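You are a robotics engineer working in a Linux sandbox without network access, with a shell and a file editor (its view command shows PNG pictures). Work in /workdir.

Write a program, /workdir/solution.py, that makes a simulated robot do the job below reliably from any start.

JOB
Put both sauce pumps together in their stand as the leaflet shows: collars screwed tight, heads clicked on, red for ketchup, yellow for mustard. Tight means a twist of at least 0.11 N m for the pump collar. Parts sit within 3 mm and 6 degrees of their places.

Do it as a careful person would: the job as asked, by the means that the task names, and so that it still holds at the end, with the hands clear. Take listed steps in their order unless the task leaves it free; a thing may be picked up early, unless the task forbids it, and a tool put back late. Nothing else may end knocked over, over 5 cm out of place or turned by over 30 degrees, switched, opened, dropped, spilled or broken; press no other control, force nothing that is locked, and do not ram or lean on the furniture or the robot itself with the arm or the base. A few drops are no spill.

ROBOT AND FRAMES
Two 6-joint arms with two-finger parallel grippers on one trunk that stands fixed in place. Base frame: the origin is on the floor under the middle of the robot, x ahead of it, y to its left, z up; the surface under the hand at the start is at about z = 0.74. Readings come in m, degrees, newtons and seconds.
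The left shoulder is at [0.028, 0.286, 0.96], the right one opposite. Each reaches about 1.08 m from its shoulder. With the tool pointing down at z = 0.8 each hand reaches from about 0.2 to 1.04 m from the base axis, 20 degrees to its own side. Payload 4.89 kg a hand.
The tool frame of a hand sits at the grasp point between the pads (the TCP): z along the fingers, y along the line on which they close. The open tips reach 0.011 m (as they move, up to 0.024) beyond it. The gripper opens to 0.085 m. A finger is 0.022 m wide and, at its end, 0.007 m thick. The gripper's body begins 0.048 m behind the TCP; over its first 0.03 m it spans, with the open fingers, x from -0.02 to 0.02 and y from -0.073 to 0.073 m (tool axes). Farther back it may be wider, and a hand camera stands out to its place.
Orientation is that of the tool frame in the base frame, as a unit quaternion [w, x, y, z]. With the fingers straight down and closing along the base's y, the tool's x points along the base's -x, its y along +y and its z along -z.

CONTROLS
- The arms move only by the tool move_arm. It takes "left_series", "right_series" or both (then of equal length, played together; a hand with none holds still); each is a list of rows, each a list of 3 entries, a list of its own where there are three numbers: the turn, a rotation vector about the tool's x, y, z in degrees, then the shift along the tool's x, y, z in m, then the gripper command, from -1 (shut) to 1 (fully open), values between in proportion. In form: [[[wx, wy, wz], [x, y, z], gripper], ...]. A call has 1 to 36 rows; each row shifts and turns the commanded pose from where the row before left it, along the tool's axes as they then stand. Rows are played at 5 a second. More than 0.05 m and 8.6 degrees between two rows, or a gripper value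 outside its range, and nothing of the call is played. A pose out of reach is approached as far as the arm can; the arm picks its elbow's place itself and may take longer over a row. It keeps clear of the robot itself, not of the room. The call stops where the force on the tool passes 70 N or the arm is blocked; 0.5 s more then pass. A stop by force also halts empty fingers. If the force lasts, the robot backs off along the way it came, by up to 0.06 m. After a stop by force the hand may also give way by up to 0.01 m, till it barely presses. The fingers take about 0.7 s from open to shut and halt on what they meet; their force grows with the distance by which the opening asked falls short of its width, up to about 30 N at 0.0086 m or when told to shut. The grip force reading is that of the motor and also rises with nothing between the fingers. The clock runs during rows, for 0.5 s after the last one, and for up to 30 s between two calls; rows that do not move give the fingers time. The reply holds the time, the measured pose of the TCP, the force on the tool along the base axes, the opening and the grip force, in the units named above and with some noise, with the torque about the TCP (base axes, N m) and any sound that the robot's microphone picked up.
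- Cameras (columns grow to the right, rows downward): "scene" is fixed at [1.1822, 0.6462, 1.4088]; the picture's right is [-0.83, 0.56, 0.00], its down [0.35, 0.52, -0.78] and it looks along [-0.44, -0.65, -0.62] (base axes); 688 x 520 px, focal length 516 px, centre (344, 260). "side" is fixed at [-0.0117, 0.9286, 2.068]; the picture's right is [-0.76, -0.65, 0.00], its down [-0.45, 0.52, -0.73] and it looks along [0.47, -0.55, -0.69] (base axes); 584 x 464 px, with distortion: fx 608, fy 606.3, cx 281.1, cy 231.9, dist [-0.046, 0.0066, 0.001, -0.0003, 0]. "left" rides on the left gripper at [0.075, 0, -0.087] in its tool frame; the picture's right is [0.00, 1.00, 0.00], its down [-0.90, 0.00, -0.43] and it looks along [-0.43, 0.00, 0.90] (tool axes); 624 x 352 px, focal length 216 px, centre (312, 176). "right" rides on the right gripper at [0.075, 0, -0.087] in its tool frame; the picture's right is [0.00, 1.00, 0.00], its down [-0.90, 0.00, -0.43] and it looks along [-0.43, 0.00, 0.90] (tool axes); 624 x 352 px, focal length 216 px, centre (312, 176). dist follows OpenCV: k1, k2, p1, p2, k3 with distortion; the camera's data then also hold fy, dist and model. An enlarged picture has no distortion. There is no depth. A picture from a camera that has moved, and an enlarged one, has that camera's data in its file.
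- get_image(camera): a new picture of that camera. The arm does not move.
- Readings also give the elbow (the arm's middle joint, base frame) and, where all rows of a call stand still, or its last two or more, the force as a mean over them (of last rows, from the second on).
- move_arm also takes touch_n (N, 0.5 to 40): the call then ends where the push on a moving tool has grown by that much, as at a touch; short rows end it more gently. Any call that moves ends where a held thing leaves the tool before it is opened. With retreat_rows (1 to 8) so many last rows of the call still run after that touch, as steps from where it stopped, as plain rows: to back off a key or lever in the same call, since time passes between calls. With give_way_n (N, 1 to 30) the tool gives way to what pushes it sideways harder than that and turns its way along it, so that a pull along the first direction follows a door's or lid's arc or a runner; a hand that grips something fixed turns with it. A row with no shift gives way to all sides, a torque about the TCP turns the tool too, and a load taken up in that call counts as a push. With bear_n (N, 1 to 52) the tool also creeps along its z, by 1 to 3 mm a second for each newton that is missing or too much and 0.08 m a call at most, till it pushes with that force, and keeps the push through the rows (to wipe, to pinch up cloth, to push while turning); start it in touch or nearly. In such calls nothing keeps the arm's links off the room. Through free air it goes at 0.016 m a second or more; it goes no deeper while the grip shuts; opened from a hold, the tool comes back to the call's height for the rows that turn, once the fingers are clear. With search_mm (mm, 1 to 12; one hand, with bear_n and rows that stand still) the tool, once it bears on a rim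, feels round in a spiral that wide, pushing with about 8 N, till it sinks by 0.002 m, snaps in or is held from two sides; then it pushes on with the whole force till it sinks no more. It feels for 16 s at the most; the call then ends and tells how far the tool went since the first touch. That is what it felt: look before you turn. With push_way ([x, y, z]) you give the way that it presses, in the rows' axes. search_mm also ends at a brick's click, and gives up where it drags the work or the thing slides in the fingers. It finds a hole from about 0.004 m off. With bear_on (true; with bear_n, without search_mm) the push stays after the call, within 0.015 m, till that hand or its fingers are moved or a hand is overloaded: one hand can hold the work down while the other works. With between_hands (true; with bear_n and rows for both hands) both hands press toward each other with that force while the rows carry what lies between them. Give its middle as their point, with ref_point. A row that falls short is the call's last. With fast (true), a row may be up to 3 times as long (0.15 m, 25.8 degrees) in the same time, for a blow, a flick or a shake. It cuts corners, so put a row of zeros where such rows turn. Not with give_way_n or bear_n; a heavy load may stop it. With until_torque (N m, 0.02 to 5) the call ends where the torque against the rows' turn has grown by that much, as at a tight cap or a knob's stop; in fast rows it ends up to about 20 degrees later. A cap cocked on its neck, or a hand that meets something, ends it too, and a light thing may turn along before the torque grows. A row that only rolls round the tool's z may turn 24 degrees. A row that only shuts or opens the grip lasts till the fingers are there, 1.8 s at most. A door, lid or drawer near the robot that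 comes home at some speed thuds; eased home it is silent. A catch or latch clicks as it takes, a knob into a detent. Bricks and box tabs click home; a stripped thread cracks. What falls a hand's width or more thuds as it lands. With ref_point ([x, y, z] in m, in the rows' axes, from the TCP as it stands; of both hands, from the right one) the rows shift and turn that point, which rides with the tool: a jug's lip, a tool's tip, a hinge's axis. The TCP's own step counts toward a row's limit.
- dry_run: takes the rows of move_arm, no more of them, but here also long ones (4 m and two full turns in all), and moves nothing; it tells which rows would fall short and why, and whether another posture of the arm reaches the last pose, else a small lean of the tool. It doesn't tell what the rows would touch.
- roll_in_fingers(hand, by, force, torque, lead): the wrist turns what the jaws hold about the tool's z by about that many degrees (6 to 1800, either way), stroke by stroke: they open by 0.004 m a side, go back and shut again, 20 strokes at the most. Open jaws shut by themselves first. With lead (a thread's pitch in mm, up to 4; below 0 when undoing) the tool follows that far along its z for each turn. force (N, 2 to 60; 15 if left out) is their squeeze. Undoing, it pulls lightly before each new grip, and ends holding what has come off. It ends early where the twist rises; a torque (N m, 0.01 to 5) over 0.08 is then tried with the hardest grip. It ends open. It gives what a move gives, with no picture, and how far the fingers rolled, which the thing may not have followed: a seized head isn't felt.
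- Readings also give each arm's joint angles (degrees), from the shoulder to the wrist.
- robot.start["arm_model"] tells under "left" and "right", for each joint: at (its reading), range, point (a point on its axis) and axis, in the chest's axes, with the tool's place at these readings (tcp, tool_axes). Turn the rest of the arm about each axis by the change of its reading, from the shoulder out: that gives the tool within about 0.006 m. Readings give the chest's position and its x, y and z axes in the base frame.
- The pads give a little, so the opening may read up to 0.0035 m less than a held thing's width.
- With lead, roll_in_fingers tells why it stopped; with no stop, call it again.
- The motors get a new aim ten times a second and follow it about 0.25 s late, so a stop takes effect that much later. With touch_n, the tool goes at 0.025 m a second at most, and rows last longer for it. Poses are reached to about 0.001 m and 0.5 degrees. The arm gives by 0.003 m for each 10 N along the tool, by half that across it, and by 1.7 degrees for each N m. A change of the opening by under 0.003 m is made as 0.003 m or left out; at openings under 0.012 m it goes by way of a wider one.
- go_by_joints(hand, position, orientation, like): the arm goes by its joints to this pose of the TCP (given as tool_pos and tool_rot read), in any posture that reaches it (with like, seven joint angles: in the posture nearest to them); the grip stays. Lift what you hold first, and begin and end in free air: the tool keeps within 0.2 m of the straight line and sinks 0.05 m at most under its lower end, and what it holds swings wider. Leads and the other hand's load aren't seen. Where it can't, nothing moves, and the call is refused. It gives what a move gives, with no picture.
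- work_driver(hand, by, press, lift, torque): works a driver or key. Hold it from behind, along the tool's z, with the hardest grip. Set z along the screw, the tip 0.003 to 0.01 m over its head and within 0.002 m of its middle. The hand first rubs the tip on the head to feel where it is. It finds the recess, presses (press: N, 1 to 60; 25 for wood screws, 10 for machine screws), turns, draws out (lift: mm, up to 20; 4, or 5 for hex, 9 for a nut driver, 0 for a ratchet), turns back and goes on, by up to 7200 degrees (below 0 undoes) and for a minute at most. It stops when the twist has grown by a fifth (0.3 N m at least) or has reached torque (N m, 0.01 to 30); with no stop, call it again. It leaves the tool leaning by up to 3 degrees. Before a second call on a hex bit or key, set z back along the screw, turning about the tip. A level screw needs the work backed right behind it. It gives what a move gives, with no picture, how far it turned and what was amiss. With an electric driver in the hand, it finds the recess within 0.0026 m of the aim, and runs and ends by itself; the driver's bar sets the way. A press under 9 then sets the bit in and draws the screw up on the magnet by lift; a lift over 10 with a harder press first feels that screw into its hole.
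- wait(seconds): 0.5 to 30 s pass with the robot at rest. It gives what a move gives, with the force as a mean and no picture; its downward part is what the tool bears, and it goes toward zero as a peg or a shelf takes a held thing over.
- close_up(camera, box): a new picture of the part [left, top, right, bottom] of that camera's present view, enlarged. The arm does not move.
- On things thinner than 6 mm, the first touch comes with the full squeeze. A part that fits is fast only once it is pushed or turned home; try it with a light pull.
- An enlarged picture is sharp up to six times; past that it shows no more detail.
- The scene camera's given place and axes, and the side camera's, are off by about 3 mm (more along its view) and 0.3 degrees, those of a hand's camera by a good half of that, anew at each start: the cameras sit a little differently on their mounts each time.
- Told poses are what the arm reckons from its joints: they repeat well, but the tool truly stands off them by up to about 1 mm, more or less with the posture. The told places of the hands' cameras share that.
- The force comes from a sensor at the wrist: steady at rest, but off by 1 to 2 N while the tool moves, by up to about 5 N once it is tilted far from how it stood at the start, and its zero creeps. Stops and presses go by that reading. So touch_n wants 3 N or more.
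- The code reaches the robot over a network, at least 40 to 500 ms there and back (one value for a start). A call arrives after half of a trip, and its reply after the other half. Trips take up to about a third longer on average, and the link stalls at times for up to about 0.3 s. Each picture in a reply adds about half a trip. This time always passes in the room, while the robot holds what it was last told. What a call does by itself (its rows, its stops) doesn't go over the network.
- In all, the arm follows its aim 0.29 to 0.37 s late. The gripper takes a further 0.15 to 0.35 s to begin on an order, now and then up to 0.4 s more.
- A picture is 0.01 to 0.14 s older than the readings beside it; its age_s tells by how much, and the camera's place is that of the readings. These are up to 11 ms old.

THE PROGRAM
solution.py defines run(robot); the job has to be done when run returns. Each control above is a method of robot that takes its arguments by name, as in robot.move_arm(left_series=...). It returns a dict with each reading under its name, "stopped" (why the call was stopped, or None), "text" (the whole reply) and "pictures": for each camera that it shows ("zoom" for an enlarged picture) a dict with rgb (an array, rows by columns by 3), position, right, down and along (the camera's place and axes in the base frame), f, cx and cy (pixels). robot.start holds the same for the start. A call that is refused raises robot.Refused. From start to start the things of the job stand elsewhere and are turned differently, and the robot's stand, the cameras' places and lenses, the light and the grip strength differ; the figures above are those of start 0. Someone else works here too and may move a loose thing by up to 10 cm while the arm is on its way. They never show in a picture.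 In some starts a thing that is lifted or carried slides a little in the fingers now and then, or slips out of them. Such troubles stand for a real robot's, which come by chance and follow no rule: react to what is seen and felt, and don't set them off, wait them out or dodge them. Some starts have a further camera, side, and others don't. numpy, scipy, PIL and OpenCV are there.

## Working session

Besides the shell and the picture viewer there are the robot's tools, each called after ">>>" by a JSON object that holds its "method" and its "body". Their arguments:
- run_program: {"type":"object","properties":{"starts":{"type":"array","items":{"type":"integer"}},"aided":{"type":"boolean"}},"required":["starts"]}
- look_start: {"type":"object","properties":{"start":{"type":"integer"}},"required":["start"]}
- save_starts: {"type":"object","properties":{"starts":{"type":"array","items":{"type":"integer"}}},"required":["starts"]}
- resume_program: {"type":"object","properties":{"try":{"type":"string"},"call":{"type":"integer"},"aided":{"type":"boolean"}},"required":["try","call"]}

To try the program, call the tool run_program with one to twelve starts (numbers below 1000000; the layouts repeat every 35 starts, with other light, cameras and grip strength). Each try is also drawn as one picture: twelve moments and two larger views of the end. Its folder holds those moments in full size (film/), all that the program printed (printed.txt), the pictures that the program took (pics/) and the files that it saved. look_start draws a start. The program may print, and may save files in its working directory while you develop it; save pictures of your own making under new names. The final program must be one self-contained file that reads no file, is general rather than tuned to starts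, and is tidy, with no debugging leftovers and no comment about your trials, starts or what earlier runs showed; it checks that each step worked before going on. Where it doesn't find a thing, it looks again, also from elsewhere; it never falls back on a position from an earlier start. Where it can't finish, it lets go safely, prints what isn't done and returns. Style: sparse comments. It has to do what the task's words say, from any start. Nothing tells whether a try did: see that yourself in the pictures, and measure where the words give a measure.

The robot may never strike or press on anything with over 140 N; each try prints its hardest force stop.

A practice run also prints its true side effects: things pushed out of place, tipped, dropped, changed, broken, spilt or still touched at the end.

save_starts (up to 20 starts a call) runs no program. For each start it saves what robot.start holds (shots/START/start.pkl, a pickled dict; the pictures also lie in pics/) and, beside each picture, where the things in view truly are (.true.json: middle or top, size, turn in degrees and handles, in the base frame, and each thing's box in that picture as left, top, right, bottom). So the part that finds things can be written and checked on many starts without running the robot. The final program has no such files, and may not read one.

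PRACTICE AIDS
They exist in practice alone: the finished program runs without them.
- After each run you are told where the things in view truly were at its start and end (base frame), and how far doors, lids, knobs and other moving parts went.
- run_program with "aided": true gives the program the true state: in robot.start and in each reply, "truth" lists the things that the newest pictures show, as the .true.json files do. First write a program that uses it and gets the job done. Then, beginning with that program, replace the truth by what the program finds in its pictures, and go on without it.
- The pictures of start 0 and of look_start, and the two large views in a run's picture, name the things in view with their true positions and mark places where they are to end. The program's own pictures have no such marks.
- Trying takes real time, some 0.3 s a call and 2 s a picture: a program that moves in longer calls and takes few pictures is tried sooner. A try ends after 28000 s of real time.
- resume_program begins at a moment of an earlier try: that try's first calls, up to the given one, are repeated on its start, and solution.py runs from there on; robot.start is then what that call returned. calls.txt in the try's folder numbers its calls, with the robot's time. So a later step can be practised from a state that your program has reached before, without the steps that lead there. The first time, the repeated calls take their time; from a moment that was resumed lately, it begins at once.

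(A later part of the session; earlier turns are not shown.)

```bash
cd /workdir; cat src/f_plan.py
```

```text
# ---------------------------------------------------------------- keeping clear

ROOM_SIDE = 0.8
FLOOR_CREDIT = 0.005    # the fingers may come this much nearer to a floor than to other things
BALL_AT = np.r_[0.3:1:5j, 2:3:10j, 4, 5.33:7:6j, 7.33:8:3j]
BALL_RADII = np.interp(BALL_AT, (0, 2, 2.3, 2.9, 3, 4, 5, 7, 7.5), (0.065, 0.068, 0.05, 0.048, 0.056, 0.045, 0.056, 0.058, 0.045))
BALL_WEIGHTS = np.maximum(1 - np.abs(BALL_AT[:, None] - np.arange(9)), 0)


def arm_balls(hand, T):
    """The middles of balls that cover the arm at these tool poses."""
    corners = arm_at(hand, joints_for(hand, T)[0])[1]
    upper = corners[..., :2, :] + corners[..., 3:4, :] - corners[..., 2:3, :]
    stub = corners[..., 2:3, :] + 0.05 * unit(corners[..., 2:3, :] - corners[..., 1:2, :])
    return BALL_WEIGHTS @ np.concatenate([upper, corners[..., 1:3, :], stub, corners[..., 2:, :]], -2)


def hand_solids(T, gap):
    return [(T @ solid.T, solid) for solid in gripper_boxes(gap) + [Tube(0, 42, -290, -145)]]


def arm_solids(hand, T, gap):
    return hand_solids(T, gap) + [(pose(p), Ball(r)) for p, r in zip(arm_balls(hand, T), BALL_RADII)]


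@lru_cache(None)
def hand_skin(gap_mm, step):
    return np.vstack([box.skin(step if k < 8 else 1.7 * step) for k, box in enumerate(gripper_boxes(gap_mm * MM))])


def skin(gap, step=0.006):
    return hand_skin(round(gap / MM), step)


def clearance(hand, poses, points, solids, side=ROOM_SIDE, floor=TABLE - FLOOR_CREDIT):
    """For each tool pose, how near the arm and some points that ride with the tool come to anything."""
    out = []
    for p, radii, limit in ((apply(poses, points), 0, 0.03), (arm_balls(hand, poses), BALL_RADII, 0.1)):
        room = np.minimum(p[..., 2] - floor, side - np.abs(p[..., 1]))
        out.append((np.minimum(distance(p, solids, limit), room) - radii).min(-1))
    return np.minimum(*out)


def sweep(T, way, steps):
    return np.array([shifted(T, way * s) for s in steps])


def joint_line(hand, A, B, step=0.045, turn=8.0):
    """Tool poses on the way from A to B that is straight in the joints, without A."""
    first, last = joints_for(hand, A)[0], joints_for(hand, B)[0]
    share = np.linspace(0, 1, 61)
    fine = arm_at(hand, first + np.outer(share, last - first))[0]
    turns = np.degrees(Rotation.from_matrix(np.swapaxes(fine[:-1, :3, :3], 1, 2) @ fine[1:, :3, :3]).magnitude())
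    effort = np.r_[0, np.cumsum(np.maximum(np.linalg.norm(np.diff(fine[:, :3, 3], axis=0), axis=1) / step, turns / turn) + 1e-9)]
    share = np.interp(np.linspace(0, effort[-1], int(effort[-1]) + 2)[1:], effort, share)
    return arm_at(hand, first + np.outer(share, last - first))[0]


def raised(hand, T, rise):
    """A pose higher by so much, drawn in toward the shoulder where it would be out of reach."""
    inward = unit((shoulder(hand) - T[:3, 3]) * (1, 1, 0))
    poses = sweep(shifted(T, UP * rise), inward, np.arange(0, 0.3, 0.01))
    within = np.flatnonzero(joints_for(hand, poses)[1] > 0)
    return poses[within[0]] if len(within) else None


def strain(hand, *poses):
    """A cost for poses near the ends of the joints' ranges; infinite beyond them."""
    margin = np.min([joints_for(hand, T)[1] for T in poses], 0)
    return np.where(margin > 0, np.maximum(1 - margin / 15, 0) ** 2 * 1.5, np.inf)


def travel(hand, A, B):
    return np.abs(joints_for(hand, A)[0] - joints_for(hand, B)[0]).max(-1) / 360


def cheapest(costs, extra, patience=60):
    """The best of some options, where each has a known cost and a further one that is slow to work out."""
    best, which, misses = np.inf, None, 0
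    for k in np.argsort(costs):
        if not costs[k] < best - 0.05 or misses > patience:
            break
        total = costs[k] + extra(k)
        misses += best < np.inf
        if total < best:
            best, which = total, k
    return best, which


# ---------------------------------------------------------------- grasps and seats

# Where a part may be gripped: its width there, that stretch of its axis, the lowest that a finger may reach, the leans
# of the tool, the step round the axis, and the grip's place off the axis, along and across the way the fingers close.
Zone = namedtuple('Zone', 'width bottom top lowest leans step along aside', defaults=(0, (), 15, 0, 0))
ZONES = {
    'jar': [Zone(4.6, 50, 85, 60, (0, 10, 20), along=r) for r in (42.25, -42.25)],
    'cover': [Zone(43, 10.5, 22, 11.5, (0, 10, 20, 30))],
    'barrel': [Zone(39, 85, 94, 74, (0, 15, 30, 45), 60), Zone(28.6, 5, 84, 38, (45, 55, 65, 75, 87))],
    'ball': [Zone(16, 4, 12, -3, (0, 10, 20, 30), aside=aside) for aside in (0, 4, -4)],
    'spring': [Zone(20, 2, 50, 21, (0, 15, 30, 45, 55, 65, 75, 90))],
    'plunger': [Zone(10, 25, 78, 28, (0, 15, 30, 45, 55, 65, 75, 85, 95)), Zone(21, 1, 14)],
    'collar': [Zone(39, 1, 17, 1.5, (0, 10, 20, 30, 45))],
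    'head': [Zone(33.6, 12, 22, 4.5, (0, 10, 20, 30, 45, 60, 75))],
}
LYING = {'barrel': 86, 'spring': 90, 'plunger': 94}
# In the leaflet's order: what a part goes onto, its height there, the height of the mouth that it enters,
# and the height that the fingers must stay above.
SEATS = {
    'jar': ('stand', 8, 50, 50), 'cover': ('jar', 79, 85, 85), 'barrel': ('cover', -63, 22, 22),
    'ball': ('barrel', 5, 106, 106), 'spring': ('barrel', 23, 106, 106), 'plunger': ('barrel', 73, 106, 106),
    'collar': ('barrel', 100.5, 151, 94), 'head': ('plunger', 67, 78, 40),
}
HOVER, ABOVE_MOUTH, BACK_OFF = 0.07, 0.014, 0.06
# The holding hand takes the cover's boss and the barrel's hexagon together: its lean, the height over the cover's foot
# at which it points, how far short of that it stays, and a cost.
HOLDS = ((79, 0.0248, 0.0125, 0), (72, 0.0235, 0.0165, 1))
HOLD_AWAY, HOLD_OPENING = 0.08, 0.062
# The turning hand swings about a point between its pads that lies on the pump's axis.
TURN_HEIGHT, TURN_PIVOT, TURN_AWAY, TURN_OPENING, STROKE_STEP = 0.0475, 0.0185, 0.055, 0.05, 8


def finger_low(G, width):
    """The height on a part that the fingers reach down to, for a tool pose in the part's frame."""
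    return apply(G, np.array([(x, 0, fingertip(width)) for x in (-0.011, 0.011)]))[..., 2].min(-1)


def drop_for(kind, G, width):
    _, seat, _, ledge = SEATS[kind]
    return np.maximum((ledge + 1.5 - seat) * MM - finger_low(G, width), 0)


@lru_cache(None)
def grips_for(kind, direct):
    """Ways to hold a part, but for the turn about its axis: the tool's pose, the width, a cost and the step.

    Direct ones let the part be put on its pump; the others only serve to move it.
    """
    out = []
    for zone in ZONES[kind]:
        width, length, stretch = zone.width * MM, zone.top - zone.bottom, np.arange(zone.bottom + 0.25, zone.top, 0.5)
        leans, lows = zone.leans, np.arange(zone.lowest, zone.top - 4, 1.5 if length < 20 else 5)
        if not direct:
            leans, lows = range(0, 181, 15), np.arange(zone.bottom - 10, zone.top, 4 if length < 20 else 9)
        for lean in sorted({sign * lean for lean in leans for sign in (1, -1)}):
            c, s = np.cos(np.radians(lean)), np.sin(np.radians(lean))
            for reach in (2, 4, 6, 9) if lean % 180 else (6,):
                for height in lows + reach * c + 11 * abs(s):
                    across, depth = (stretch - height) * s, reach + (stretch - height) * c
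                    touched = depth[(np.abs(across) < 9.5) & (depth > 1) & (depth < 30)]
                    contact = min(0.5 * len(touched) / min(length, 18), 1)
                    if contact > 0.35:
                        G = frame(np.array([zone.along, 0, height]) * MM, (0, s, -c), np.array([0, c, s]))
                        G = G @ pose((zone.aside * MM, 0, reach * MM - fingertip(width)))
                        cost = 3 * (1 - contact) ** 2 + 1.5 * max(1 - touched.max() / 18, 0) + abs(zone.aside) / 10
                        out.append((G, width, cost + direct * (abs(lean) / 40 + drop_for(kind, G, width) / 0.04), zone.step))
    if kind == 'plunger' and not direct:
        for reach in (0.002, 0.0035, 0.006):
            out += [(frame(UP * 0.039, EX, x) @ pose(UP * (reach - fingertip(0.078))), 0.078, 4 - 100 * reach, 15) for x in (EY, -EY)]
    return out


class Pump:
    def __init__(self, colour):
        self.colour, self.parts, self.tight = colour, {}, False

    def built(self):
        return [part for kind, part in self.parts.items() if kind != 'stand']

    def bears(self, thing):
        return np.linalg.norm((thing.middle - self.seat('jar')[:3, 3])[:2]) < 0.05

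    def seat(self, kind, height=None):
        """The upright pose at a height on the thing that this kind of part goes onto, turned as the spout should be."""
        base, seat = self.parts[SEATS[kind][0]], SEATS[kind][1] if height is None else height
        point = at(base.T, WELLS[self.colour] * MM if kind == 'jar' else 0, 0, SEATS[kind][2] * MM)
        if kind == 'collar':
            point = at(base.T, z=0.106)
        level = base.T[2, 3] + seat * MM
        return frame((*point[:2], level), UP, -self.parts['stand'].T[:3, 1])

    def mouth(self, kind):
        if kind == 'collar':
            return shifted(self.seat(kind), at(self.parts['plunger'].T, z=0.078) - self.seat(kind)[:3, 3])
        return self.seat(kind, SEATS[kind][2])


class Hand:
    def __init__(self, name, T):
        self.name, self.aim, self.gap, self.grip = name, T, OPEN, 1.0
        self.held = self.hold = self.width = None
        self.bias, self.mount_error, self.calm = np.zeros(6), np.zeros(3), 1

    def ask(self, opening):
        self.gap, self.grip = opening, min(2 * opening / OPEN - 1, 1.0)

    def skin(self, step):
        points = [skin(self.gap, step)]
        if self.held:
            points += [apply(inverse(self.hold), solid.skin(step)) for solid in self.held.shape.solids]
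        return np.vstack(points)


class Placing:
    """The tool's poses for putting a part, held with the grip G, through a mouth to its seat."""

    def __init__(self, seat, mouth, G, opening, drop=0.0):
        self.opening, self.drop = opening, drop
        self.final, self.entry = shifted(seat @ G, UP * drop), mouth @ G
        self.hover = shifted(self.entry, UP * ABOVE_MOUTH)
        self.away = self.final @ pose(-UP * BACK_OFF)


class Grasp:
    def __init__(self, hand, T, width, opening, lift):
        self.hand, self.T, self.width, self.opening = hand, T, width, opening
        self.hover, self.lifted = T @ pose(-UP * HOVER), shifted(T, UP * lift)


class Scene:
    """What is known to stand where, and plans for the arms among it."""

    def __init__(self, hands):
        self.hands, self.things = hands, []

    def obstacles(self, *without, sunk=FLOOR_CREDIT):
        out = []
        for thing in self.things:
            if thing not in without and all(thing is not hand.held for hand in self.hands.values()):
                solids = thing.solids()
                if thing.kind in FLOORS:
                    solids[0] = shifted(solids[0][0], -UP * sunk), solids[0][1]
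                out += solids
        return out

    def floor_room(self, points):
        """For sets of points, how far they stay above the table and off the boards, whose edges may be a little off."""
        floors = [(thing.solids()[0][0], thing.shape.solids[0].half / MM + (1.5, 1.5, 0)) for thing in self.things if thing.kind in FLOORS]
        solids = [(T, Box(*zip(-half, half))) for T, half in floors]
        return np.minimum(distance(points, solids, 0.002), points[..., 2] - TABLE).min(-1)

    def other(self, hand):
        return self.hands[OTHER[hand.name]]

    def other_arm(self, hand):
        other = self.other(hand)
        return arm_solids(other.name, other.aim, other.gap) + (other.held.solids() if other.held else [])

    def route(self, hand, goal):
        """Tool poses on a free way to the goal, over the tops of the loose parts."""
        solids, points, name = self.obstacles() + self.other_arm(hand), hand.skin(0.012), hand.name
        ends = np.array([hand.aim, goal])
        slack = clearance(name, ends, points, solids, ROOM_SIDE + 0.03)

        @lru_cache(None)
        def free(i, j):
            poses = joint_line(name, stops[i], stops[j], 0.025, 6)
            off = np.linalg.norm(apply(poses, points[::40])[:, None] - apply(ends, points[::40]), axis=-1).max(-1)
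            needed = np.minimum((slack + 0.1 * off).min(1) - 0.004, 0.015)
            within = joints_for(name, poses)[1].min() > min(joints_for(name, ends)[1].min(), 0) - 1
            return within and np.all(clearance(name, poses, points, solids, ROOM_SIDE + 0.03) > needed)

        stops = list(ends)
        if close(*ends, 0.04, 25) and free(0, 1):
            return [*joint_line(name, *ends), goal]
        lows = apply(ends, points)[..., 2].min(1)
        for extra in (0, 0.05, 0.11, 0.2):
            stops += [raised(name, T, max(TABLE + 0.135 - low, 0) + extra) for T, low in zip(ends, lows)]
        rng = np.random.default_rng(1)
        middles = rng.uniform((-35, -15, 50, 80, 60, -90), (35, 25, 115, 150, 120, 90), (40, 6))
        stops += list(arm_at(name, middles)[0])
        ways = [(0, i, *via, j, 1) for i in range(2, 10, 2) for j in range(3, 10, 2) for via in [(), *zip(range(10, 50))]
                if stops[i] is not None and stops[j] is not None]
        joints = [None if T is None else joints_for(name, T)[0] for T in stops]
        ways.sort(key=lambda way: 60 * len(way) + sum(np.linalg.norm(joints[i] - joints[j]) for i, j in zip(way, way[1:])))
        for way in ways:
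            legs = list(zip(way, way[1:]))
            if all(free(*leg) for leg in legs[::-1]):
                legs = [(stops[i], stops[j]) for i, j in legs if not close(stops[i], stops[j], 1e-4, 0.01)]
                return [T for A, B in legs for T in (*joint_line(name, A, B), B)]
        raise Trouble(f'the {name} arm has no free way')

    def placing(self, hand, part, G, width, pump):
        """The cost of the best way to put a part, held like this, on a pump or else on a board, and that way."""
        name, kind, solids = hand.name, part.kind, self.obstacles(part)
        opening, drop, neighbours = min(max(width + 0.012, 0.056 * (kind == 'barrel')), OPEN), 0.0, solids
        if pump:
            turns = spin([0] if kind == 'head' else np.arange(0, 360, 15) - bearing(pump.seat(kind)[:3, :3] @ G[:3, 1]))
            seats, mouths, costs, drop = pump.seat(kind) @ turns, pump.mouth(kind) @ turns, 0, drop_for(kind, G, width)
            neighbours = self.obstacles(part, *pump.parts.values())
        else:
            seats, costs = self.free_spots(part, G, width)
            mouths = shifted(seats, UP * 0.019)
        every = Placing(seats, mouths, G, opening, drop)
        costs = costs + strain(name, every.final, every.hover, every.away) + np.abs(joints_for(name, every.final)[0][:, 5]) / 300
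        if hand.held:
            near = pump and np.linalg.norm((hand.aim - every.hover[0])[:3, 3]) < 0.12
            costs += travel(name, hand.aim, every.hover) * (8 if near else 0.5)

        def crowding(k):
            way = Placing(seats[k], mouths[k], G, opening, drop)
            wide = clearance(name, np.array([way.final, way.hover, way.away]), skin(opening, 0.012), neighbours).min()
            tight = min(clearance(name, np.array([way.final, way.entry, way.hover]), skin(width), solids).min(),
                        clearance(name, sweep(way.final, -way.final[:3, 2], (0, 0.02, BACK_OFF)), skin(opening), solids).min())
            return np.inf if tight < 0.0003 or wide < 0.005 else max(1 - wide / 0.02, 0)

        cost, k = cheapest(costs, crowding, 6)
        return cost, None if k is None else Placing(seats[k], mouths[k], G, opening, drop)

    def free_spots(self, part, G, width):
        """Poses in which a part, held like this, may be stood or laid on a board, and their costs."""
        grid = np.array([(x, y, 0.008) for x in np.linspace(-0.08, 0.08, 5) for y in np.linspace(-0.06, 0.06, 3)])
        spots = np.vstack([apply(thing.T, grid) for thing in self.things if thing.kind in FLOORS[:2]] or [grid])
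        room = distance(spots[:, None] + np.outer((0.01, 0.04, 0.08), UP), self.obstacles(part, sunk=1), 0.12).min(1)
        turns, seats, costs = [(0, np.eye(4)), (8, frame(np.zeros(3), -UP, EX) @ inverse(G))], [], []
        if part.kind in LYING:
            turns.append((1, min(rests(LYING[part.kind], 360, range(0, 360, 10)), key=lambda T: (T @ G)[2, 2])))
        for cost, turn in turns:
            thing = Thing(part.kind, turn)
            turn = shifted(turn, -thing.middle * (1, 1, 0) - UP * lowest(thing))
            drop = max(-apply(turn @ G, skin(width))[:, 2].min(), 0)
            fits = room > np.abs(body(Thing(part.kind, turn))[:, :2]).max() + 0.008
            seats += [shifted(spin(np.arange(0, 360, 30)) @ turn, spot + UP * drop) for spot in spots]
            costs += [np.where(fits, cost + 4 * (1 - room / 0.12) + 8 * (drop > 0) + 200 * drop, np.inf).repeat(12)]
        seats = np.vstack(seats)
        pointing_away = 1 + seats[:, 0, 2] - seats[:, 2, 2]
        return seats, np.concatenate(costs) + 1.5 * pointing_away

    def grasp(self, part, hands, pump, lift=0.05, refused=()):
        """The best grasp of a part that is to go on a pump, or else on a board, if there is any."""
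        grips, solids = grips_for(part.kind, pump is not None), self.obstacles(part)
        upright = part.axis[2] > 0.998
        first = bearing(part.T[:3, :3].T @ (EX if upright else UP))
        options = [(i, turn + first * (step < 60)) for i, (*_, step) in enumerate(grips)
                   for turn in np.arange(0, 360, step if upright or step == 60 else step / 2)]
        index, turns = (np.array(column) for column in zip(*options))
        poses = part.T @ spin(turns) @ np.array([grip[0] for grip in grips])[index]
        widths, costs = (np.array([grip[k] for grip in grips])[index] for k in (1, 2))
        slant = angle(poses[:, :3, 2], -UP)
        costs = np.where(slant < 90, costs + slant / 60 + 10 * np.maximum(slant / 50 - 1, 0), np.inf)
        for width in set(widths):
            for points, test in ((skin(width, 1), lambda p: self.floor_room(p) > 0.0013),
                                 (skin(min(width + 0.008, OPEN), 0.03), lambda p: distance(p, solids, 0.002).min(1) > 0)):
                some = np.flatnonzero((widths == width) & (costs < np.inf))
                for chunk in np.array_split(some, len(some) // 2000 + 1) if len(some) else []:
                    costs[chunk[~test(apply(poses[chunk], points))]] = np.inf
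        keep = np.flatnonzero(costs < np.inf)
        options = [(hand, k) for hand in hands for k in keep]
        totals = [costs[keep] + strain(hand.name, poses[keep], poses[keep] @ pose(-UP * HOVER), shifted(poses[keep], UP * lift))
                  + 0.8 * np.clip(0.5 - 4 * SIDE[hand.name] * part.T[1, 3], 0, 3)
                  + travel(hand.name, hand.aim, poses[keep] @ pose(-UP * HOVER)) * (1 if len(hands) > 1 else 6) for hand in hands]
        onward, found = {}, {}

        def crowding(n):
            hand, k = options[n]
            T, width, key = poses[k], widths[k], (hand.name, index[k], turns[k] if part.kind == 'head' else 0)
            if onward.get(key) == np.inf or any(close(T, R, 0.01, 12) for R in refused):
                return np.inf
            if distance(apply(T, skin(width + 0.002)), part.solids()).min() < -0.0005:
                return np.inf
            way_in, best = sweep(T, -T[:3, 2], (0, 0.01, 0.022, 0.035, 0.05, HOVER)), np.inf
            for opening in np.minimum(width + np.array([0.016, 0.008]), OPEN):
                fingers = apply(T, np.vstack([skin(width, 0.004), skin(opening, 0.004)]))
                if self.floor_room(fingers) > 0.0013 and distance(apply(way_in, skin(opening)), part.solids()).min() > 0.002:
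                    room = clearance(hand.name, way_in, skin(opening), solids).min()
                    cost = 2.5 * max(1 - room / 0.006, 0) + 0.5 * (opening < width + 0.01)
                    if room > 0 and cost < best:
                        best, found[n] = cost, Grasp(hand, T, width, opening, lift)
                    if best < 0.5:
                        break
            if best == np.inf or clearance(hand.name, sweep(T, UP, np.linspace(0, lift, 5)), skin(width), solids).min() < 0:
                return np.inf
            if key not in onward:
                onward[key] = self.placing(hand, part, inverse(part.T) @ T, width, pump)[0]
            return best + onward[key]

        return found.get(cheapest(np.concatenate(totals), crowding)[1])

    def viewpoint(self, hand, points, reach, heights, square_to=np.zeros(3), avoid=(), screens=()):
        """A free pose from which the hand's camera sees the points, from about that far and at one of these elevations."""
        target, solids, other_arm, name = points.mean(0), self.obstacles(), self.other_arm(hand), hand.name
        shade = solids_of([t for t in self.things if t.kind in ('leaflet', 'jar', 'barrel', 'cover') and t is not self.other(hand).held])
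        grid = np.meshgrid(np.arange(0, 360, 20), heights, (-0.6, 0, 0.6), np.arange(0, 360, 30), (1, 0.75, 1.3))
        way, height, side, roll, scale = (values.ravel() for values in grid)
        back = heading(way) * np.cos(np.radians(height))[:, None] + np.outer(np.sin(np.radians(height)), UP)
        in_camera = frame(np.zeros(3), np.c_[side, np.full(len(side), -0.3), np.ones(len(side))], EX)
        poses = frame(target + reach * scale[:, None] * back, -back, heading(way + 90)) @ spin(roll) @ inverse(MOUNT @ in_camera)
        costs = strain(name, poses) + 2 * travel(name, hand.aim, poses) + angle(poses[:, :3, 2], -UP) / 90 + (scale != 1)
        costs += 5 * (np.abs(heading(way) @ unit(square_to * (1, 1, 0))) - 0.4) ** 2 + (height - heights[0]) ** 2 / 1000

        @lru_cache(None)
        def unseen(*eye):
            return np.mean(blocked(points, np.array(eye), shade + list(screens), 0.001))

        def trouble(k):
            hidden = unseen(*at(poses[k] @ MOUNT).round(4))
            if hidden > 0.7 or clearance(name, poses[k], hand.skin(0.012), solids) < 0.025:
                return np.inf
            if clearance(name, poses[k], hand.skin(0.02), avoid) < 0.025:
                return np.inf
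            return 4 * hidden + 2 * (clearance(name, poses[k], hand.skin(0.02), other_arm) < 0.025)

        k = cheapest(costs, trouble, 150)[1]
        if k is None:
            raise Trouble(f'the {name} camera has no view')
        return poses[k]

    def stroke(self, hand, point, lean, holder, solids):
        """The longest run of free poses in which a hand, leaning by so much, turns about the upright through a point."""
        middle = frame(point, -UP, -EX)
        turns = SIDE[hand.name] * joints_for(hand.name, middle)[0][5] + np.arange(-160, 161, STROKE_STEP)
        poses, free = middle @ spin(turns) @ pose(-UP * abs(lean) * 0.00003, EY * lean) @ pose(-UP * TURN_PIVOT), True
        for T in (poses, poses @ pose(-UP * TURN_AWAY)):
            free &= np.isfinite(strain(hand.name, T))
            free &= clearance(hand.name, T, skin(TURN_OPENING, 0.012), solids + holder[12:]) > 0.012
            free &= clearance(hand.name, T, skin(TURN_OPENING, 0.012), holder[8:12]) > 0.002
        return poses[max(np.split(np.arange(len(free)), np.flatnonzero(~free)), key=len)[1:32]]

    def wrench(self, pump, refused=()):
        """Which hand holds the barrel from the side and where, and the poses for a stroke of the other on the collar."""
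        axis, options, costs = pump.parts['cover'].T[:3, 3], [], []
        for (slant, height, back, cost), way, hand in product(HOLDS, range(0, 360, 10), self.hands.values()):
            T = frame(axis + UP * height, heading(way) - UP / np.tan(np.radians(slant)), -UP) @ pose(-UP * back)
            cost += strain(hand.name, T, T @ pose(-UP * HOLD_AWAY)) + travel(hand.name, hand.aim, T)
            cost += 3 * sum(close(T, R, 0.03, 25) for R in refused)
            options += [(hand, T, lean) for lean in range(-36, 37, 12)]
            costs += [cost + abs(lean) / 10 for lean in range(-36, 37, 12)]
        solids, strokes = self.obstacles(*pump.built()), {}

        def crowding(k):
            holder, hold, lean = options[k]
            room = clearance(holder.name, sweep(hold, -hold[:3, 2], (0, 0.04, HOLD_AWAY)), skin(HOLD_OPENING), solids).min()
            if room < 0.003:
                return np.inf
            strokes[k] = self.stroke(self.other(holder), axis + UP * TURN_HEIGHT, lean, arm_solids(holder.name, hold, 0.044), solids)
            return np.inf if len(strokes[k]) < 7 else 2 * max(1 - room / 0.02, 0) + 20 / len(strokes[k]) - 0.64

        k = cheapest(np.array(costs), crowding)[1]
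        if k is None:
            raise Trouble('no room for two hands at the pump')
        return *options[k][:2], strokes[k]
```

```bash
cd /workdir; cat src/g_rig.py; sed -n 1,260p src/h_job.py
```

```text
# ---------------------------------------------------------------- the robot

class Rig(Scene):
    """Moves the arms and takes pictures, and keeps track of both."""

    def __init__(self, robot):
        views = {name: View(robot.start['pictures'][name], np.zeros(3), OPEN) for name in SIDE}
        super().__init__({name: Hand(name, view.tool) for name, view in views.items()})
        self.robot, self.reading, self.lenses = robot, robot.start, views
        for hand in self.hands.values():
            self.compare(hand, hand.aim)

    def read(self, hand, what):
        return np.array(self.reading[f'{hand.name}_{what}'], float)

    def tool(self, hand):
        """The tool's pose as last read, in the frame that its camera's pictures are in."""
        turn = Rotation.from_rotvec(hand.bias[3:], degrees=True) * Rotation.from_quat(np.roll(self.read(hand, 'tool_rot'), -1))
        return pose(self.read(hand, 'tool_pos') + hand.bias[:3], turn.as_rotvec(degrees=True))

    def compare(self, hand, pictured):
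        T = self.tool(hand)
        hand.bias = hand.bias + np.r_[pictured[:3, 3] - T[:3, 3], T[:3, :3] @ turn_between(T, pictured)]

    def take(self, reading, moved=()):
        """Rows go on from the commanded pose, which isn't told: it is reckoned from the rows and the readings."""
        self.reading = reading
        for hand in self.hands.values():
            now, hand.gap = self.tool(hand), float(self.read(hand, 'finger_gap'))
            upset = reading['stopped'] or not close(now, hand.aim, 0.0025, 1.5)
            if upset or hand in moved:
                hand.calm = 0 if upset else hand.calm + 1
                share = 1 / np.clip(hand.calm, 1, 4)
                hand.aim = shifted(hand.aim @ pose(turn=turn_between(hand.aim, now) * share), (now - hand.aim)[:3, 3] * share)
            if hand.held:
                hand.held.T = now @ inverse(hand.hold)
        for hand in self.hands.values():
            if hand.held and hand.gap < min(0.4 * hand.width, 0.004):
                part, hand.held = hand.held, None
                self.things.remove(part)
                raise Missing(f'the {part.kind} has slipped out')

    def play(self, paths, **options):
        """Moves the tools through their poses, and tells whether that went without a stop."""
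        count = max(map(len, paths.values()))
        for first in range(0, count, 36):
            series, moved = {}, []
            for hand, poses in paths.items():
                poses = [hand.aim] + [poses[min(k, len(poses) - 1)] for k in range(first, min(count, first + 36))]
                series[hand.name + '_series'] = [
                    [turn_between(A, B).round(4).tolist(), (inverse(A) @ B)[:3, 3].round(6).tolist(), float(hand.grip)]
                    for A, B in zip(poses, poses[1:])]
                moved += [hand] * any(not close(hand.aim, T, 1e-6, 1e-4) for T in poses)
                hand.aim = poses[-1]
            wanted = {hand: hand.aim for hand in paths}
            try:
                reading = self.robot.move_arm(**series, **options)
            except self.robot.Refused as refusal:
                self.take(self.robot.wait(seconds=0.5))
                raise Trouble(f'a move was refused: {refusal}')
            debug('play', self, paths, options, reading)
            self.take(reading, moved)
            if self.reading['stopped'] or any(not close(hand.aim, T, 0.004, 2) for hand, T in wanted.items()):
                return False
        return True

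    def fingers(self, hand, opening):
        hand.ask(opening)
        self.play({hand: [hand.aim]})

    def creep(self, hand, *legs, touch=5):
        """Goes to each pose in turn, in steps of the given length, until the tool meets something."""
        poses = [hand.aim]
        for goal, step in legs:
            poses += line(poses[-1], goal, step, 3)
        return self.play({hand: poses[1:]}, touch_n=touch)

    def back_off(self, hand, opening, length):
        """Opens the fingers and draws them straight back."""
        hand.held = None
        self.fingers(hand, opening)
        clear, away = hand.aim @ pose(-UP * 0.02), hand.aim @ pose(-UP * length)
        self.play({hand: line(hand.aim, clear, 0.005) + line(clear, away, 0.02) + [away]})

    def go(self, hand, goal, opening=None, make_room=True):
        """Takes a free way to the goal; the other arm is parked if it is in the way."""
        if make_room:
            self.make_room(hand, goal)
        if opening is not None:
            hand.ask(opening)
        for _ in range(3):
            try:
                way = self.route(hand, goal)
            except Trouble:
                if not make_room:
                    raise
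                self.park(self.other(hand))
                way = self.route(hand, goal)
            if self.play({hand: way}):
                return
            if self.reading['stopped']:
                break
        raise Missing(f'the {hand.name} arm was stopped on its way')

    def make_room(self, hand, *poses):
        if clearance(hand.name, np.array(poses), hand.skin(0.012), self.other_arm(hand), np.inf, -np.inf).min() < 0.015:
            self.park(self.other(hand))

    def park(self, hand):
        goal = frame((0.5, 0.42 * SIDE[hand.name], 1.06), -UP, -EX)
        if not close(hand.aim, goal, 0.01, 5):
            self.go(hand, goal, make_room=False)

    def pixels(self, hand, points):
        local, lens = apply(inverse(self.tool(hand) @ MOUNT), points), self.lenses[hand.name]
        return np.clip(lens.centre + lens.f * local[:, :2] / np.maximum(local[:, 2:], 0.02), 0, lens.size)

    def enlarge(self, hand, middle, share):
        """A new picture of that share of the hand camera's width, round a pixel."""
        size = self.lenses[hand.name].size
        half = np.clip(share, 1 / 6, 1) * size / 2
        middle = np.clip(middle, half, size - half)
        box = np.rint(np.r_[middle - half, middle + half]).astype(int).tolist()
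        picture = self.robot.close_up(camera=hand.name, box=box)['pictures']['zoom']
        self.compare(hand, View.camera(picture) @ inverse(MOUNT))
        return picture

    def view(self, hand, picture):
        view = View(picture, hand.mount_error, hand.gap)
        view.hand += hand_solids(self.other(hand).aim, self.other(hand).gap)
        debug('view', self, hand, view)
        return view

    def look(self, hand, points):
        uv = self.pixels(hand, points)
        share = 1.1 * (np.ptp(uv, axis=0) / self.lenses[hand.name].size).max()
        return self.view(hand, self.enlarge(hand, (uv.min(0) + uv.max(0)) / 2, share))

    def calibrate(self):
        """Finds how each camera sits on its hand, from the open fingers."""
        self.play({hand: line(hand.aim, shifted(hand.aim, UP * (1.05 - hand.aim[2, 3]))) for hand in self.hands.values()})
        for hand in self.hands.values():
            picture = self.enlarge(hand, self.lenses[hand.name].size * (0.5, 0.676), 0.5)
            error, score = mount_error(picture, hand.gap)
            hand.mount_error = error * (score > 0.25)
            debug('note', f'{hand.name} mount {error * 1000} {score:.2f}')

    def scan(self, shift):
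        """Pictures of the whole table from above; both arms sweep toward the left."""
        def spot(hand, k):
            side = SIDE[hand.name]
            k = k if side > 0 else 7 - k
            T = frame(np.zeros(3), -UP + EX * 0.25 * (k % 2), -side * EY)
            return shifted(T, np.array(shift) + ((0.69, 0.87)[k % 2], side * (0.08 * k - 0.03), 1.135) - at(T @ MOUNT))

        hands, views = list(self.hands.values()), []
        for hand in hands[::-1]:
            self.go(hand, spot(hand, 0))
        for k in range(8):
            if k and not self.play({hand: line(hand.aim, spot(hand, k)) for hand in hands}):
                raise Trouble('the arms were stopped over the table')
            for hand in hands:
                column = self.pixels(hand, np.array([(0.8, hand.aim[1, 3], TABLE)]))[0, 0]
                views.append(self.view(hand, self.enlarge(hand, (column, 0), 0.564)))
                views[-1].hand += hand.held.solids() if hand.held else []
        return views
# ---------------------------------------------------------------- the job

SEARCH_ORDER = (*FLAT, 'jar', 'cover', 'head', 'barrel', 'collar', 'plunger', 'spring', 'ball')
SCAN_SHIFTS = ((0, 0, 0), (-0.06, 0.04, 0), (-0.12, -0.04, 0))
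LANDMARKS = {'jar': 'stand', 'cover': 'jar', 'barrel': 'cover', 'ball': 'barrel', 'spring': 'barrel', 'plunger': 'barrel',
             'collar': 'barrel', 'head': 'cover'}
PROBES = np.vstack([around(0.0012, 0, 6), around(0.0023, 0, 12)])
PITCH, TIGHT, TIGHT_HEIGHT = 0.003, 0.18, 94.5
ATTEMPTS = 9


def holds(gap, width):
    return max(0.45 * width, width - 0.007) < gap < width + 0.007


class Job(Rig):
    def __init__(self, robot):
        super().__init__(robot)
        self.pumps = [Pump(colour) for colour in WELLS]
        self.mistaken, self.refused, self.shifts = [], [], cycle(SCAN_SHIFTS)

    def loose(self, *kinds):
        taken = [part for pump in self.pumps for part in pump.built()] + [hand.held for hand in self.hands.values()]
        return [thing for thing in self.things if thing.kind in kinds and thing not in taken]

    def others(self, *without):
        return solids_of([thing for thing in self.things if thing not in without])

    def nearest_hand(self, point):
        return self.hands['left' if point[1] > 0 else 'right']

    # ------------------------------------------------------------ looking round

    def survey(self):
        """Finds everything that is neither held nor on a pump, and tells whether that was all."""
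        search = Search(self.scan(next(self.shifts)), (0.44, -0.64), (1.12, 0.64))
        built = [part for pump in self.pumps for part in pump.built()]
        held = [hand.held for hand in self.hands.values() if hand.held]
        known = [thing for thing in self.loose(*SEARCH_ORDER) if search.confirms(thing, self.others(thing))]
        for thing in known + built:
            search.explain(thing)

        def credible(thing):
            return not any(kind == thing.kind and np.linalg.norm(thing.middle - place) < 0.008 for kind, place in self.mistaken)

        for kind in SEARCH_ORDER:
            count = (1 if kind in FLAT else 2) - sum(thing.kind == kind for thing in known + held)
            known += search.find(kind, count, known, credible) if count else []
            if kind == 'stand':
                self.set_stand([thing for thing in known if thing.kind == kind])
                known += built
        self.things = known + held
        debug('survey', self, search.views)
        return len(self.things) == len(FLAT) + 2 * len(SEATS)

    def set_stand(self, found):
        if not found:
            raise Missing('the stand is not to be seen')
        stand = found[0]
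        stand.T = frame((*stand.T[:2, 3], TABLE), UP, stand.T[:3, 0])
        for pump in self.pumps:
            for part in pump.built():
                part.T = stand.T @ inverse(pump.parts['stand'].T) @ part.T
            pump.parts['stand'] = stand

    def look_round(self):
        if not self.survey():
            self.survey()

    def choose(self, pump, kind):
        """A part that lies on the pump already; else a head by its colour, or the part from that head's board."""
        parts = [part for part in self.loose(kind) if kind != 'head' or part.colour == pump.colour]
        if not parts:
            self.mistaken = []
            raise Missing(f'no {kind} is to be seen')
        heads = [(head.middle, 1 if head.colour == pump.colour else -1) for head in self.loose('head')]
        return min(parts, key=lambda part: sum(sign * np.linalg.norm(part.middle - place) for place, sign in heads) - 10 * pump.bears(part))

    def inspect(self, hand, part):
        """Measures a loose part, and what is next to it, from close by."""
        points = body(part)
        view = self.look(hand, points + 0.012 * unit(points - part.middle))
        trial, others = Thing(part.kind, part.T), self.others(part)
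        spread = freedom((0.003, 0.003, 0.001), (1, 1, 5) if part.axis[2] > 0.999 else 4)
        refit(fit(trial, [view], spread, others, 600), [view], spread, others, trial.axis[2] < 0.7)
        score = judge(trial, [view], others)
        debug('fit', self, 'inspect', [view], trial, part.T, others, score)
        if score < 0.19 or trial.colour != part.colour:
            self.mistaken.append((part.kind, part.middle))
            self.refused.append(hand.aim @ pose(UP * HOVER))
            self.things.remove(part)
            raise Missing(f'the {part.kind} is not where it was')
        for floor in (TABLE, BOARD_TOP):
            if abs(lowest(trial) - floor) < 0.0025:
                ray = trial.middle - view.eye
                trial.T = shifted(trial.T, ray * (floor - lowest(trial)) / min(ray[2], -0.5 * np.linalg.norm(ray)))
        part.T = trial.T
        for thing in self.loose(*SEARCH_ORDER):
            if thing is not part and distance(points, thing.solids()).min() < 0.02:
                trial = fit(Thing(thing.kind, thing.T), [view], freedom((0.002, 0.002, 0), 0), self.others(thing))
                thing.T = trial.T if trial.score > 0.4 and trial.seen > 0.05 else thing.T

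    # ------------------------------------------------------------ picking up

    def hover(self, part, pump):
        """Brings a hand over a part, in a way that suits where it is to go, and returns the grasp, if there is any."""
        lift, hand = 0.05, None
        if pump and pump.bears(part):
            lift = max(lift, pump.mouth(part.kind)[2, 3] - lowest(part) + ABOVE_MOUTH)
        for looks_taken in range(5):
            grasp = hand and self.grasp(part, [hand], pump, lift, self.refused)
            grasp = grasp or self.grasp(part, list(self.hands.values()), pump, lift, self.refused)
            if grasp is None or grasp.hand is hand and close(hand.aim, grasp.hover, 0.012 * looks_taken, 10 * looks_taken):
                return grasp
            hand = grasp.hand
            debug('grasp', self, part, grasp)
            if pump:
                way = self.placing(hand, part, inverse(part.T) @ grasp.T, grasp.width, pump)[1]
                self.post_watcher(hand, pump, part.kind, way.hover, way.final, way.away, grasp.hover, grasp.T)
            self.make_room(hand, grasp.T, grasp.lifted)
            self.go(hand, grasp.hover, grasp.opening)
            self.inspect(hand, part)
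        raise Trouble(f'the {part.kind} does not keep still')

    def pick(self, part, grasp):
        hand = grasp.hand
        hand.ask(grasp.opening)
        self.play({hand: line(hand.aim, grasp.hover, 0.01, 4) + [grasp.hover] * 2})
        self.creep(hand, (grasp.T @ pose(-UP * 0.008), 0.005), (grasp.T, 0.002))
        if close(self.tool(hand), grasp.T, 0.003, 2):
            if self.reading['stopped']:
                self.play({hand: [shifted(hand.aim, UP * 0.001)]})
            self.fingers(hand, 0)
            debug('note', f'shut {hand.gap * 1000:.1f} for {grasp.width * 1000:.1f}')
            if holds(hand.gap, grasp.width):
                hand.held, hand.hold, hand.width = part, inverse(part.T) @ grasp.T, grasp.width
                if self.creep(hand, (grasp.lifted, 0.005), touch=12):
                    return hand
                self.creep(hand, (grasp.T, 0.003))
        self.refused.append(grasp.T)
        self.back_off(hand, grasp.opening, HOVER)
        raise Missing(f'the {part.kind} could not be taken')

    def set_down(self, hand):
        part = hand.held
        way = self.placing(hand, part, hand.hold, hand.width, None)[1]
        if way is None:
            raise Trouble(f'there is no place for the {part.kind}')
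        debug('note', f'set down {part.kind} at {at(way.final) * 1000} tilt {angle((way.final @ inverse(hand.hold))[:3, 2], UP):.0f}')
        self.go(hand, way.hover)
        self.creep(hand, (way.hover, 1), (shifted(way.final, UP * 0.006), 0.004), (shifted(way.final, -UP * 0.002), 0.001), touch=4)
        self.back_off(hand, way.opening, BACK_OFF)
        self.refused = []

    def free_up(self, part):
        """Moves a part that cannot be taken as it lies to a better place, or else what is next to it."""
        hand = self.nearest_hand(part.middle)
        self.go(hand, self.viewpoint(hand, body(part), 0.18, (80, 60)), OPEN)
        self.inspect(hand, part)
        for thing in sorted(self.loose(*SEATS), key=lambda thing: np.linalg.norm(thing.middle - part.middle)):
            grasp = np.linalg.norm(thing.middle - part.middle) < 0.11 and self.hover(thing, None)
            if grasp:
                return self.set_down(self.pick(thing, grasp))

    def fetch(self, pump, kind):
        """Takes the next part for a pump, and returns the hand that has it."""
        part = self.choose(pump, kind)
        grasp = self.hover(part, pump)
        if grasp is None and kind == 'spring' and part.axis[2] < 0.7:
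            part.T = part.T @ pose(UP * part.shape.height, EX * 180)
            grasp = self.hover(part, pump)
        if grasp is None:
            self.free_up(part)
            grasp = self.hover(part, pump)
        if grasp is None:
            self.refused = []
            raise Trouble(f'the {kind} cannot be taken as it lies')
        return self.pick(part, grasp)

    # ------------------------------------------------------------ measuring at the pump

    def post_watcher(self, hand, pump, kind, T, *more):
        """Brings the other camera to where it sees the mouth from the side, across this hand's view from T and out of its way."""
        watcher, mouth = self.other(hand), pump.mouth(kind)[:3, 3]
        points = mouth + np.vstack([around(0.012, z) for z in (0.002, 0.02)])
        avoid = [solid for P in (T, shifted(T, UP * 0.05), *more) for solid in arm_solids(hand.name, P, OPEN)]
        goal = self.viewpoint(watcher, points, 0.27, (25, 38, 55), at(T @ MOUNT) - mouth, avoid, hand_solids(T, 0.04))
        if not close(watcher.aim, goal, 0.01, 3):
            self.go(watcher, goal, OPEN)

    def observe(self, hand, pump, part):
        """Pictures of a part at its pump from both hands, made to agree on where the pump stands."""
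        landmark, mouth = pump.parts[LANDMARKS[part.kind]], pump.mouth(part.kind)[:3, 3]
        points, others = body(landmark), self.others(landmark)
        near = (np.linalg.norm((points - mouth)[:, :2], axis=1) < 0.055) & (points[:, 2] > points[:, 2].max() - 0.025)
        points = np.vstack([body(part), points[near]])
        own, side = self.look(hand, points), self.look(self.other(hand), points)
        turn, level = {'barrel': 5, 'stand': 0.3}.get(landmark.kind, 0), angle(own.eye - points[-1], UP) > 60
        mine = fit(Thing(landmark.kind, landmark.T), [own], freedom((0.002, 0.002, 0.001 * level), (0, 0, turn)), others, 600)
        debug('fit', self, 'landmark', [own], mine, landmark.T, others)
        place = mine.T if mine.score > 0.25 and mine.seen > 0.04 else landmark.T
        sink = UP * (landmark.T - place)[2, 3]
        place, own.eye, own.tool = shifted(place, sink), own.eye + sink, shifted(own.tool, sink)
        twin = fit(Thing(landmark.kind, place), [side], freedom(0.002, 0), others, 800)
        debug('fit', self, 'twin', [side], twin, place, others)
        if twin.score < 0.2:
            raise Missing(f'the {landmark.kind} is not where it was')
        side.eye, shift = side.eye + (place - twin.T)[:3, 3], (place - landmark.T)[:3, 3]
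        for thing in pump.built() + [part] * (part is not hand.held):
            thing.T = shifted(thing.T, shift)
        landmark.T = place
        if part.kind in ('collar', 'head'):
            plunger = pump.parts['plunger']
            trial = fit(Thing('plunger', plunger.T), [own, side], freedom((0.001, 0.001, 0), (1, 1, 0)), self.others(plunger), 600)
            debug('fit', self, 'stem', [own, side], trial, plunger.T, self.others(plunger))
            plunger.T = trial.T if trial.score > 0.3 and trial.seen > 0.05 else plunger.T
        return [own, side]

    def measure(self, part, views, *elsewhere):
        """Fits a part near its expected pose, or, failing that, farther from it. Tells whether it was seen."""
        others, best = self.others(part), None
        for k, T in enumerate([part.T, part.T, *elsewhere]):
            spread = freedom(0.005 if k else 0.0015, 0 if part.kind == 'ball' else 8 if k else 2)
            trial = refit(fit(Thing(part.kind, T), views, spread, others, 1500), views, spread * 0.5, others, False)
            best = trial if best is None or trial.score > best.score + 0.03 else best
            if k and best.score > 0.42:
                break
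        debug('fit', self, 'part', views, best, part.T, others)
        part.T = best.T if best.score > 0.25 else part.T
        return best.score > 0.25

    def seated(self, hand, pump, part):
        """Looks whether a part sits at its place."""
        if part.kind in ('ball', 'spring'):
            part.T = pump.seat(part.kind)
            return self.in_bore(pump, part) or self.things.remove(part)
        views = self.observe(hand, pump, part)
        seat = pump.seat(part.kind)
        if not self.measure(part, views, shifted(seat, UP * 0.008), pump.mouth(part.kind) @ inverse(seat) @ part.T):
            return self.things.remove(part)
        off = (part.T - seat)[:3, 3]
        debug('note', f'seated: off {off * 1000} tilt {angle(part.axis, UP):.1f} yaw {wrap(bearing(part.T[:3, 0]) - bearing(seat[:3, 0])):.1f}')
        askew = part.kind == 'head' and angle(part.T[:3, 0], seat[:3, 0]) > 3.5
        if abs(off[2]) > (0.0045 if part.kind == 'collar' else 0.0025) or np.linalg.norm(off[:2]) > 0.003 or angle(part.axis, UP) > 4.5 or askew:
            return False
        part.T = frame((*part.T[:2, 3], seat[2, 3]), part.axis if part.kind == 'plunger' else UP, part.T[:3, 0])
        return True

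    def in_bore(self, pump, part):
        """Looks down the barrel: its foot is black until the ball lies there, and so is its ledge until the spring stands on it."""
        barrel = pump.parts['barrel']
        top, hand = at(barrel.T, z=0.107), self.nearest_hand(barrel.middle)
        self.go(hand, self.viewpoint(hand, top + around(0.005, 0), 0.17, (89.9,)))
        self.play({hand: [hand.aim]})
        view = self.look(hand, top + around(0.024, 0))
        trial = fit(Thing('barrel', barrel.T), [view], freedom((0.002, 0.002, 0), (0, 0, 5)), tries=400)
        debug('fit', self, 'bore', [view], trial, barrel.T, ())
        if trial.score < 0.25:
            raise Missing('the barrel is not where it was')
        grey, steps = view.rgb.mean(2), np.arange(-1.5, 1.6, 0.25)
```

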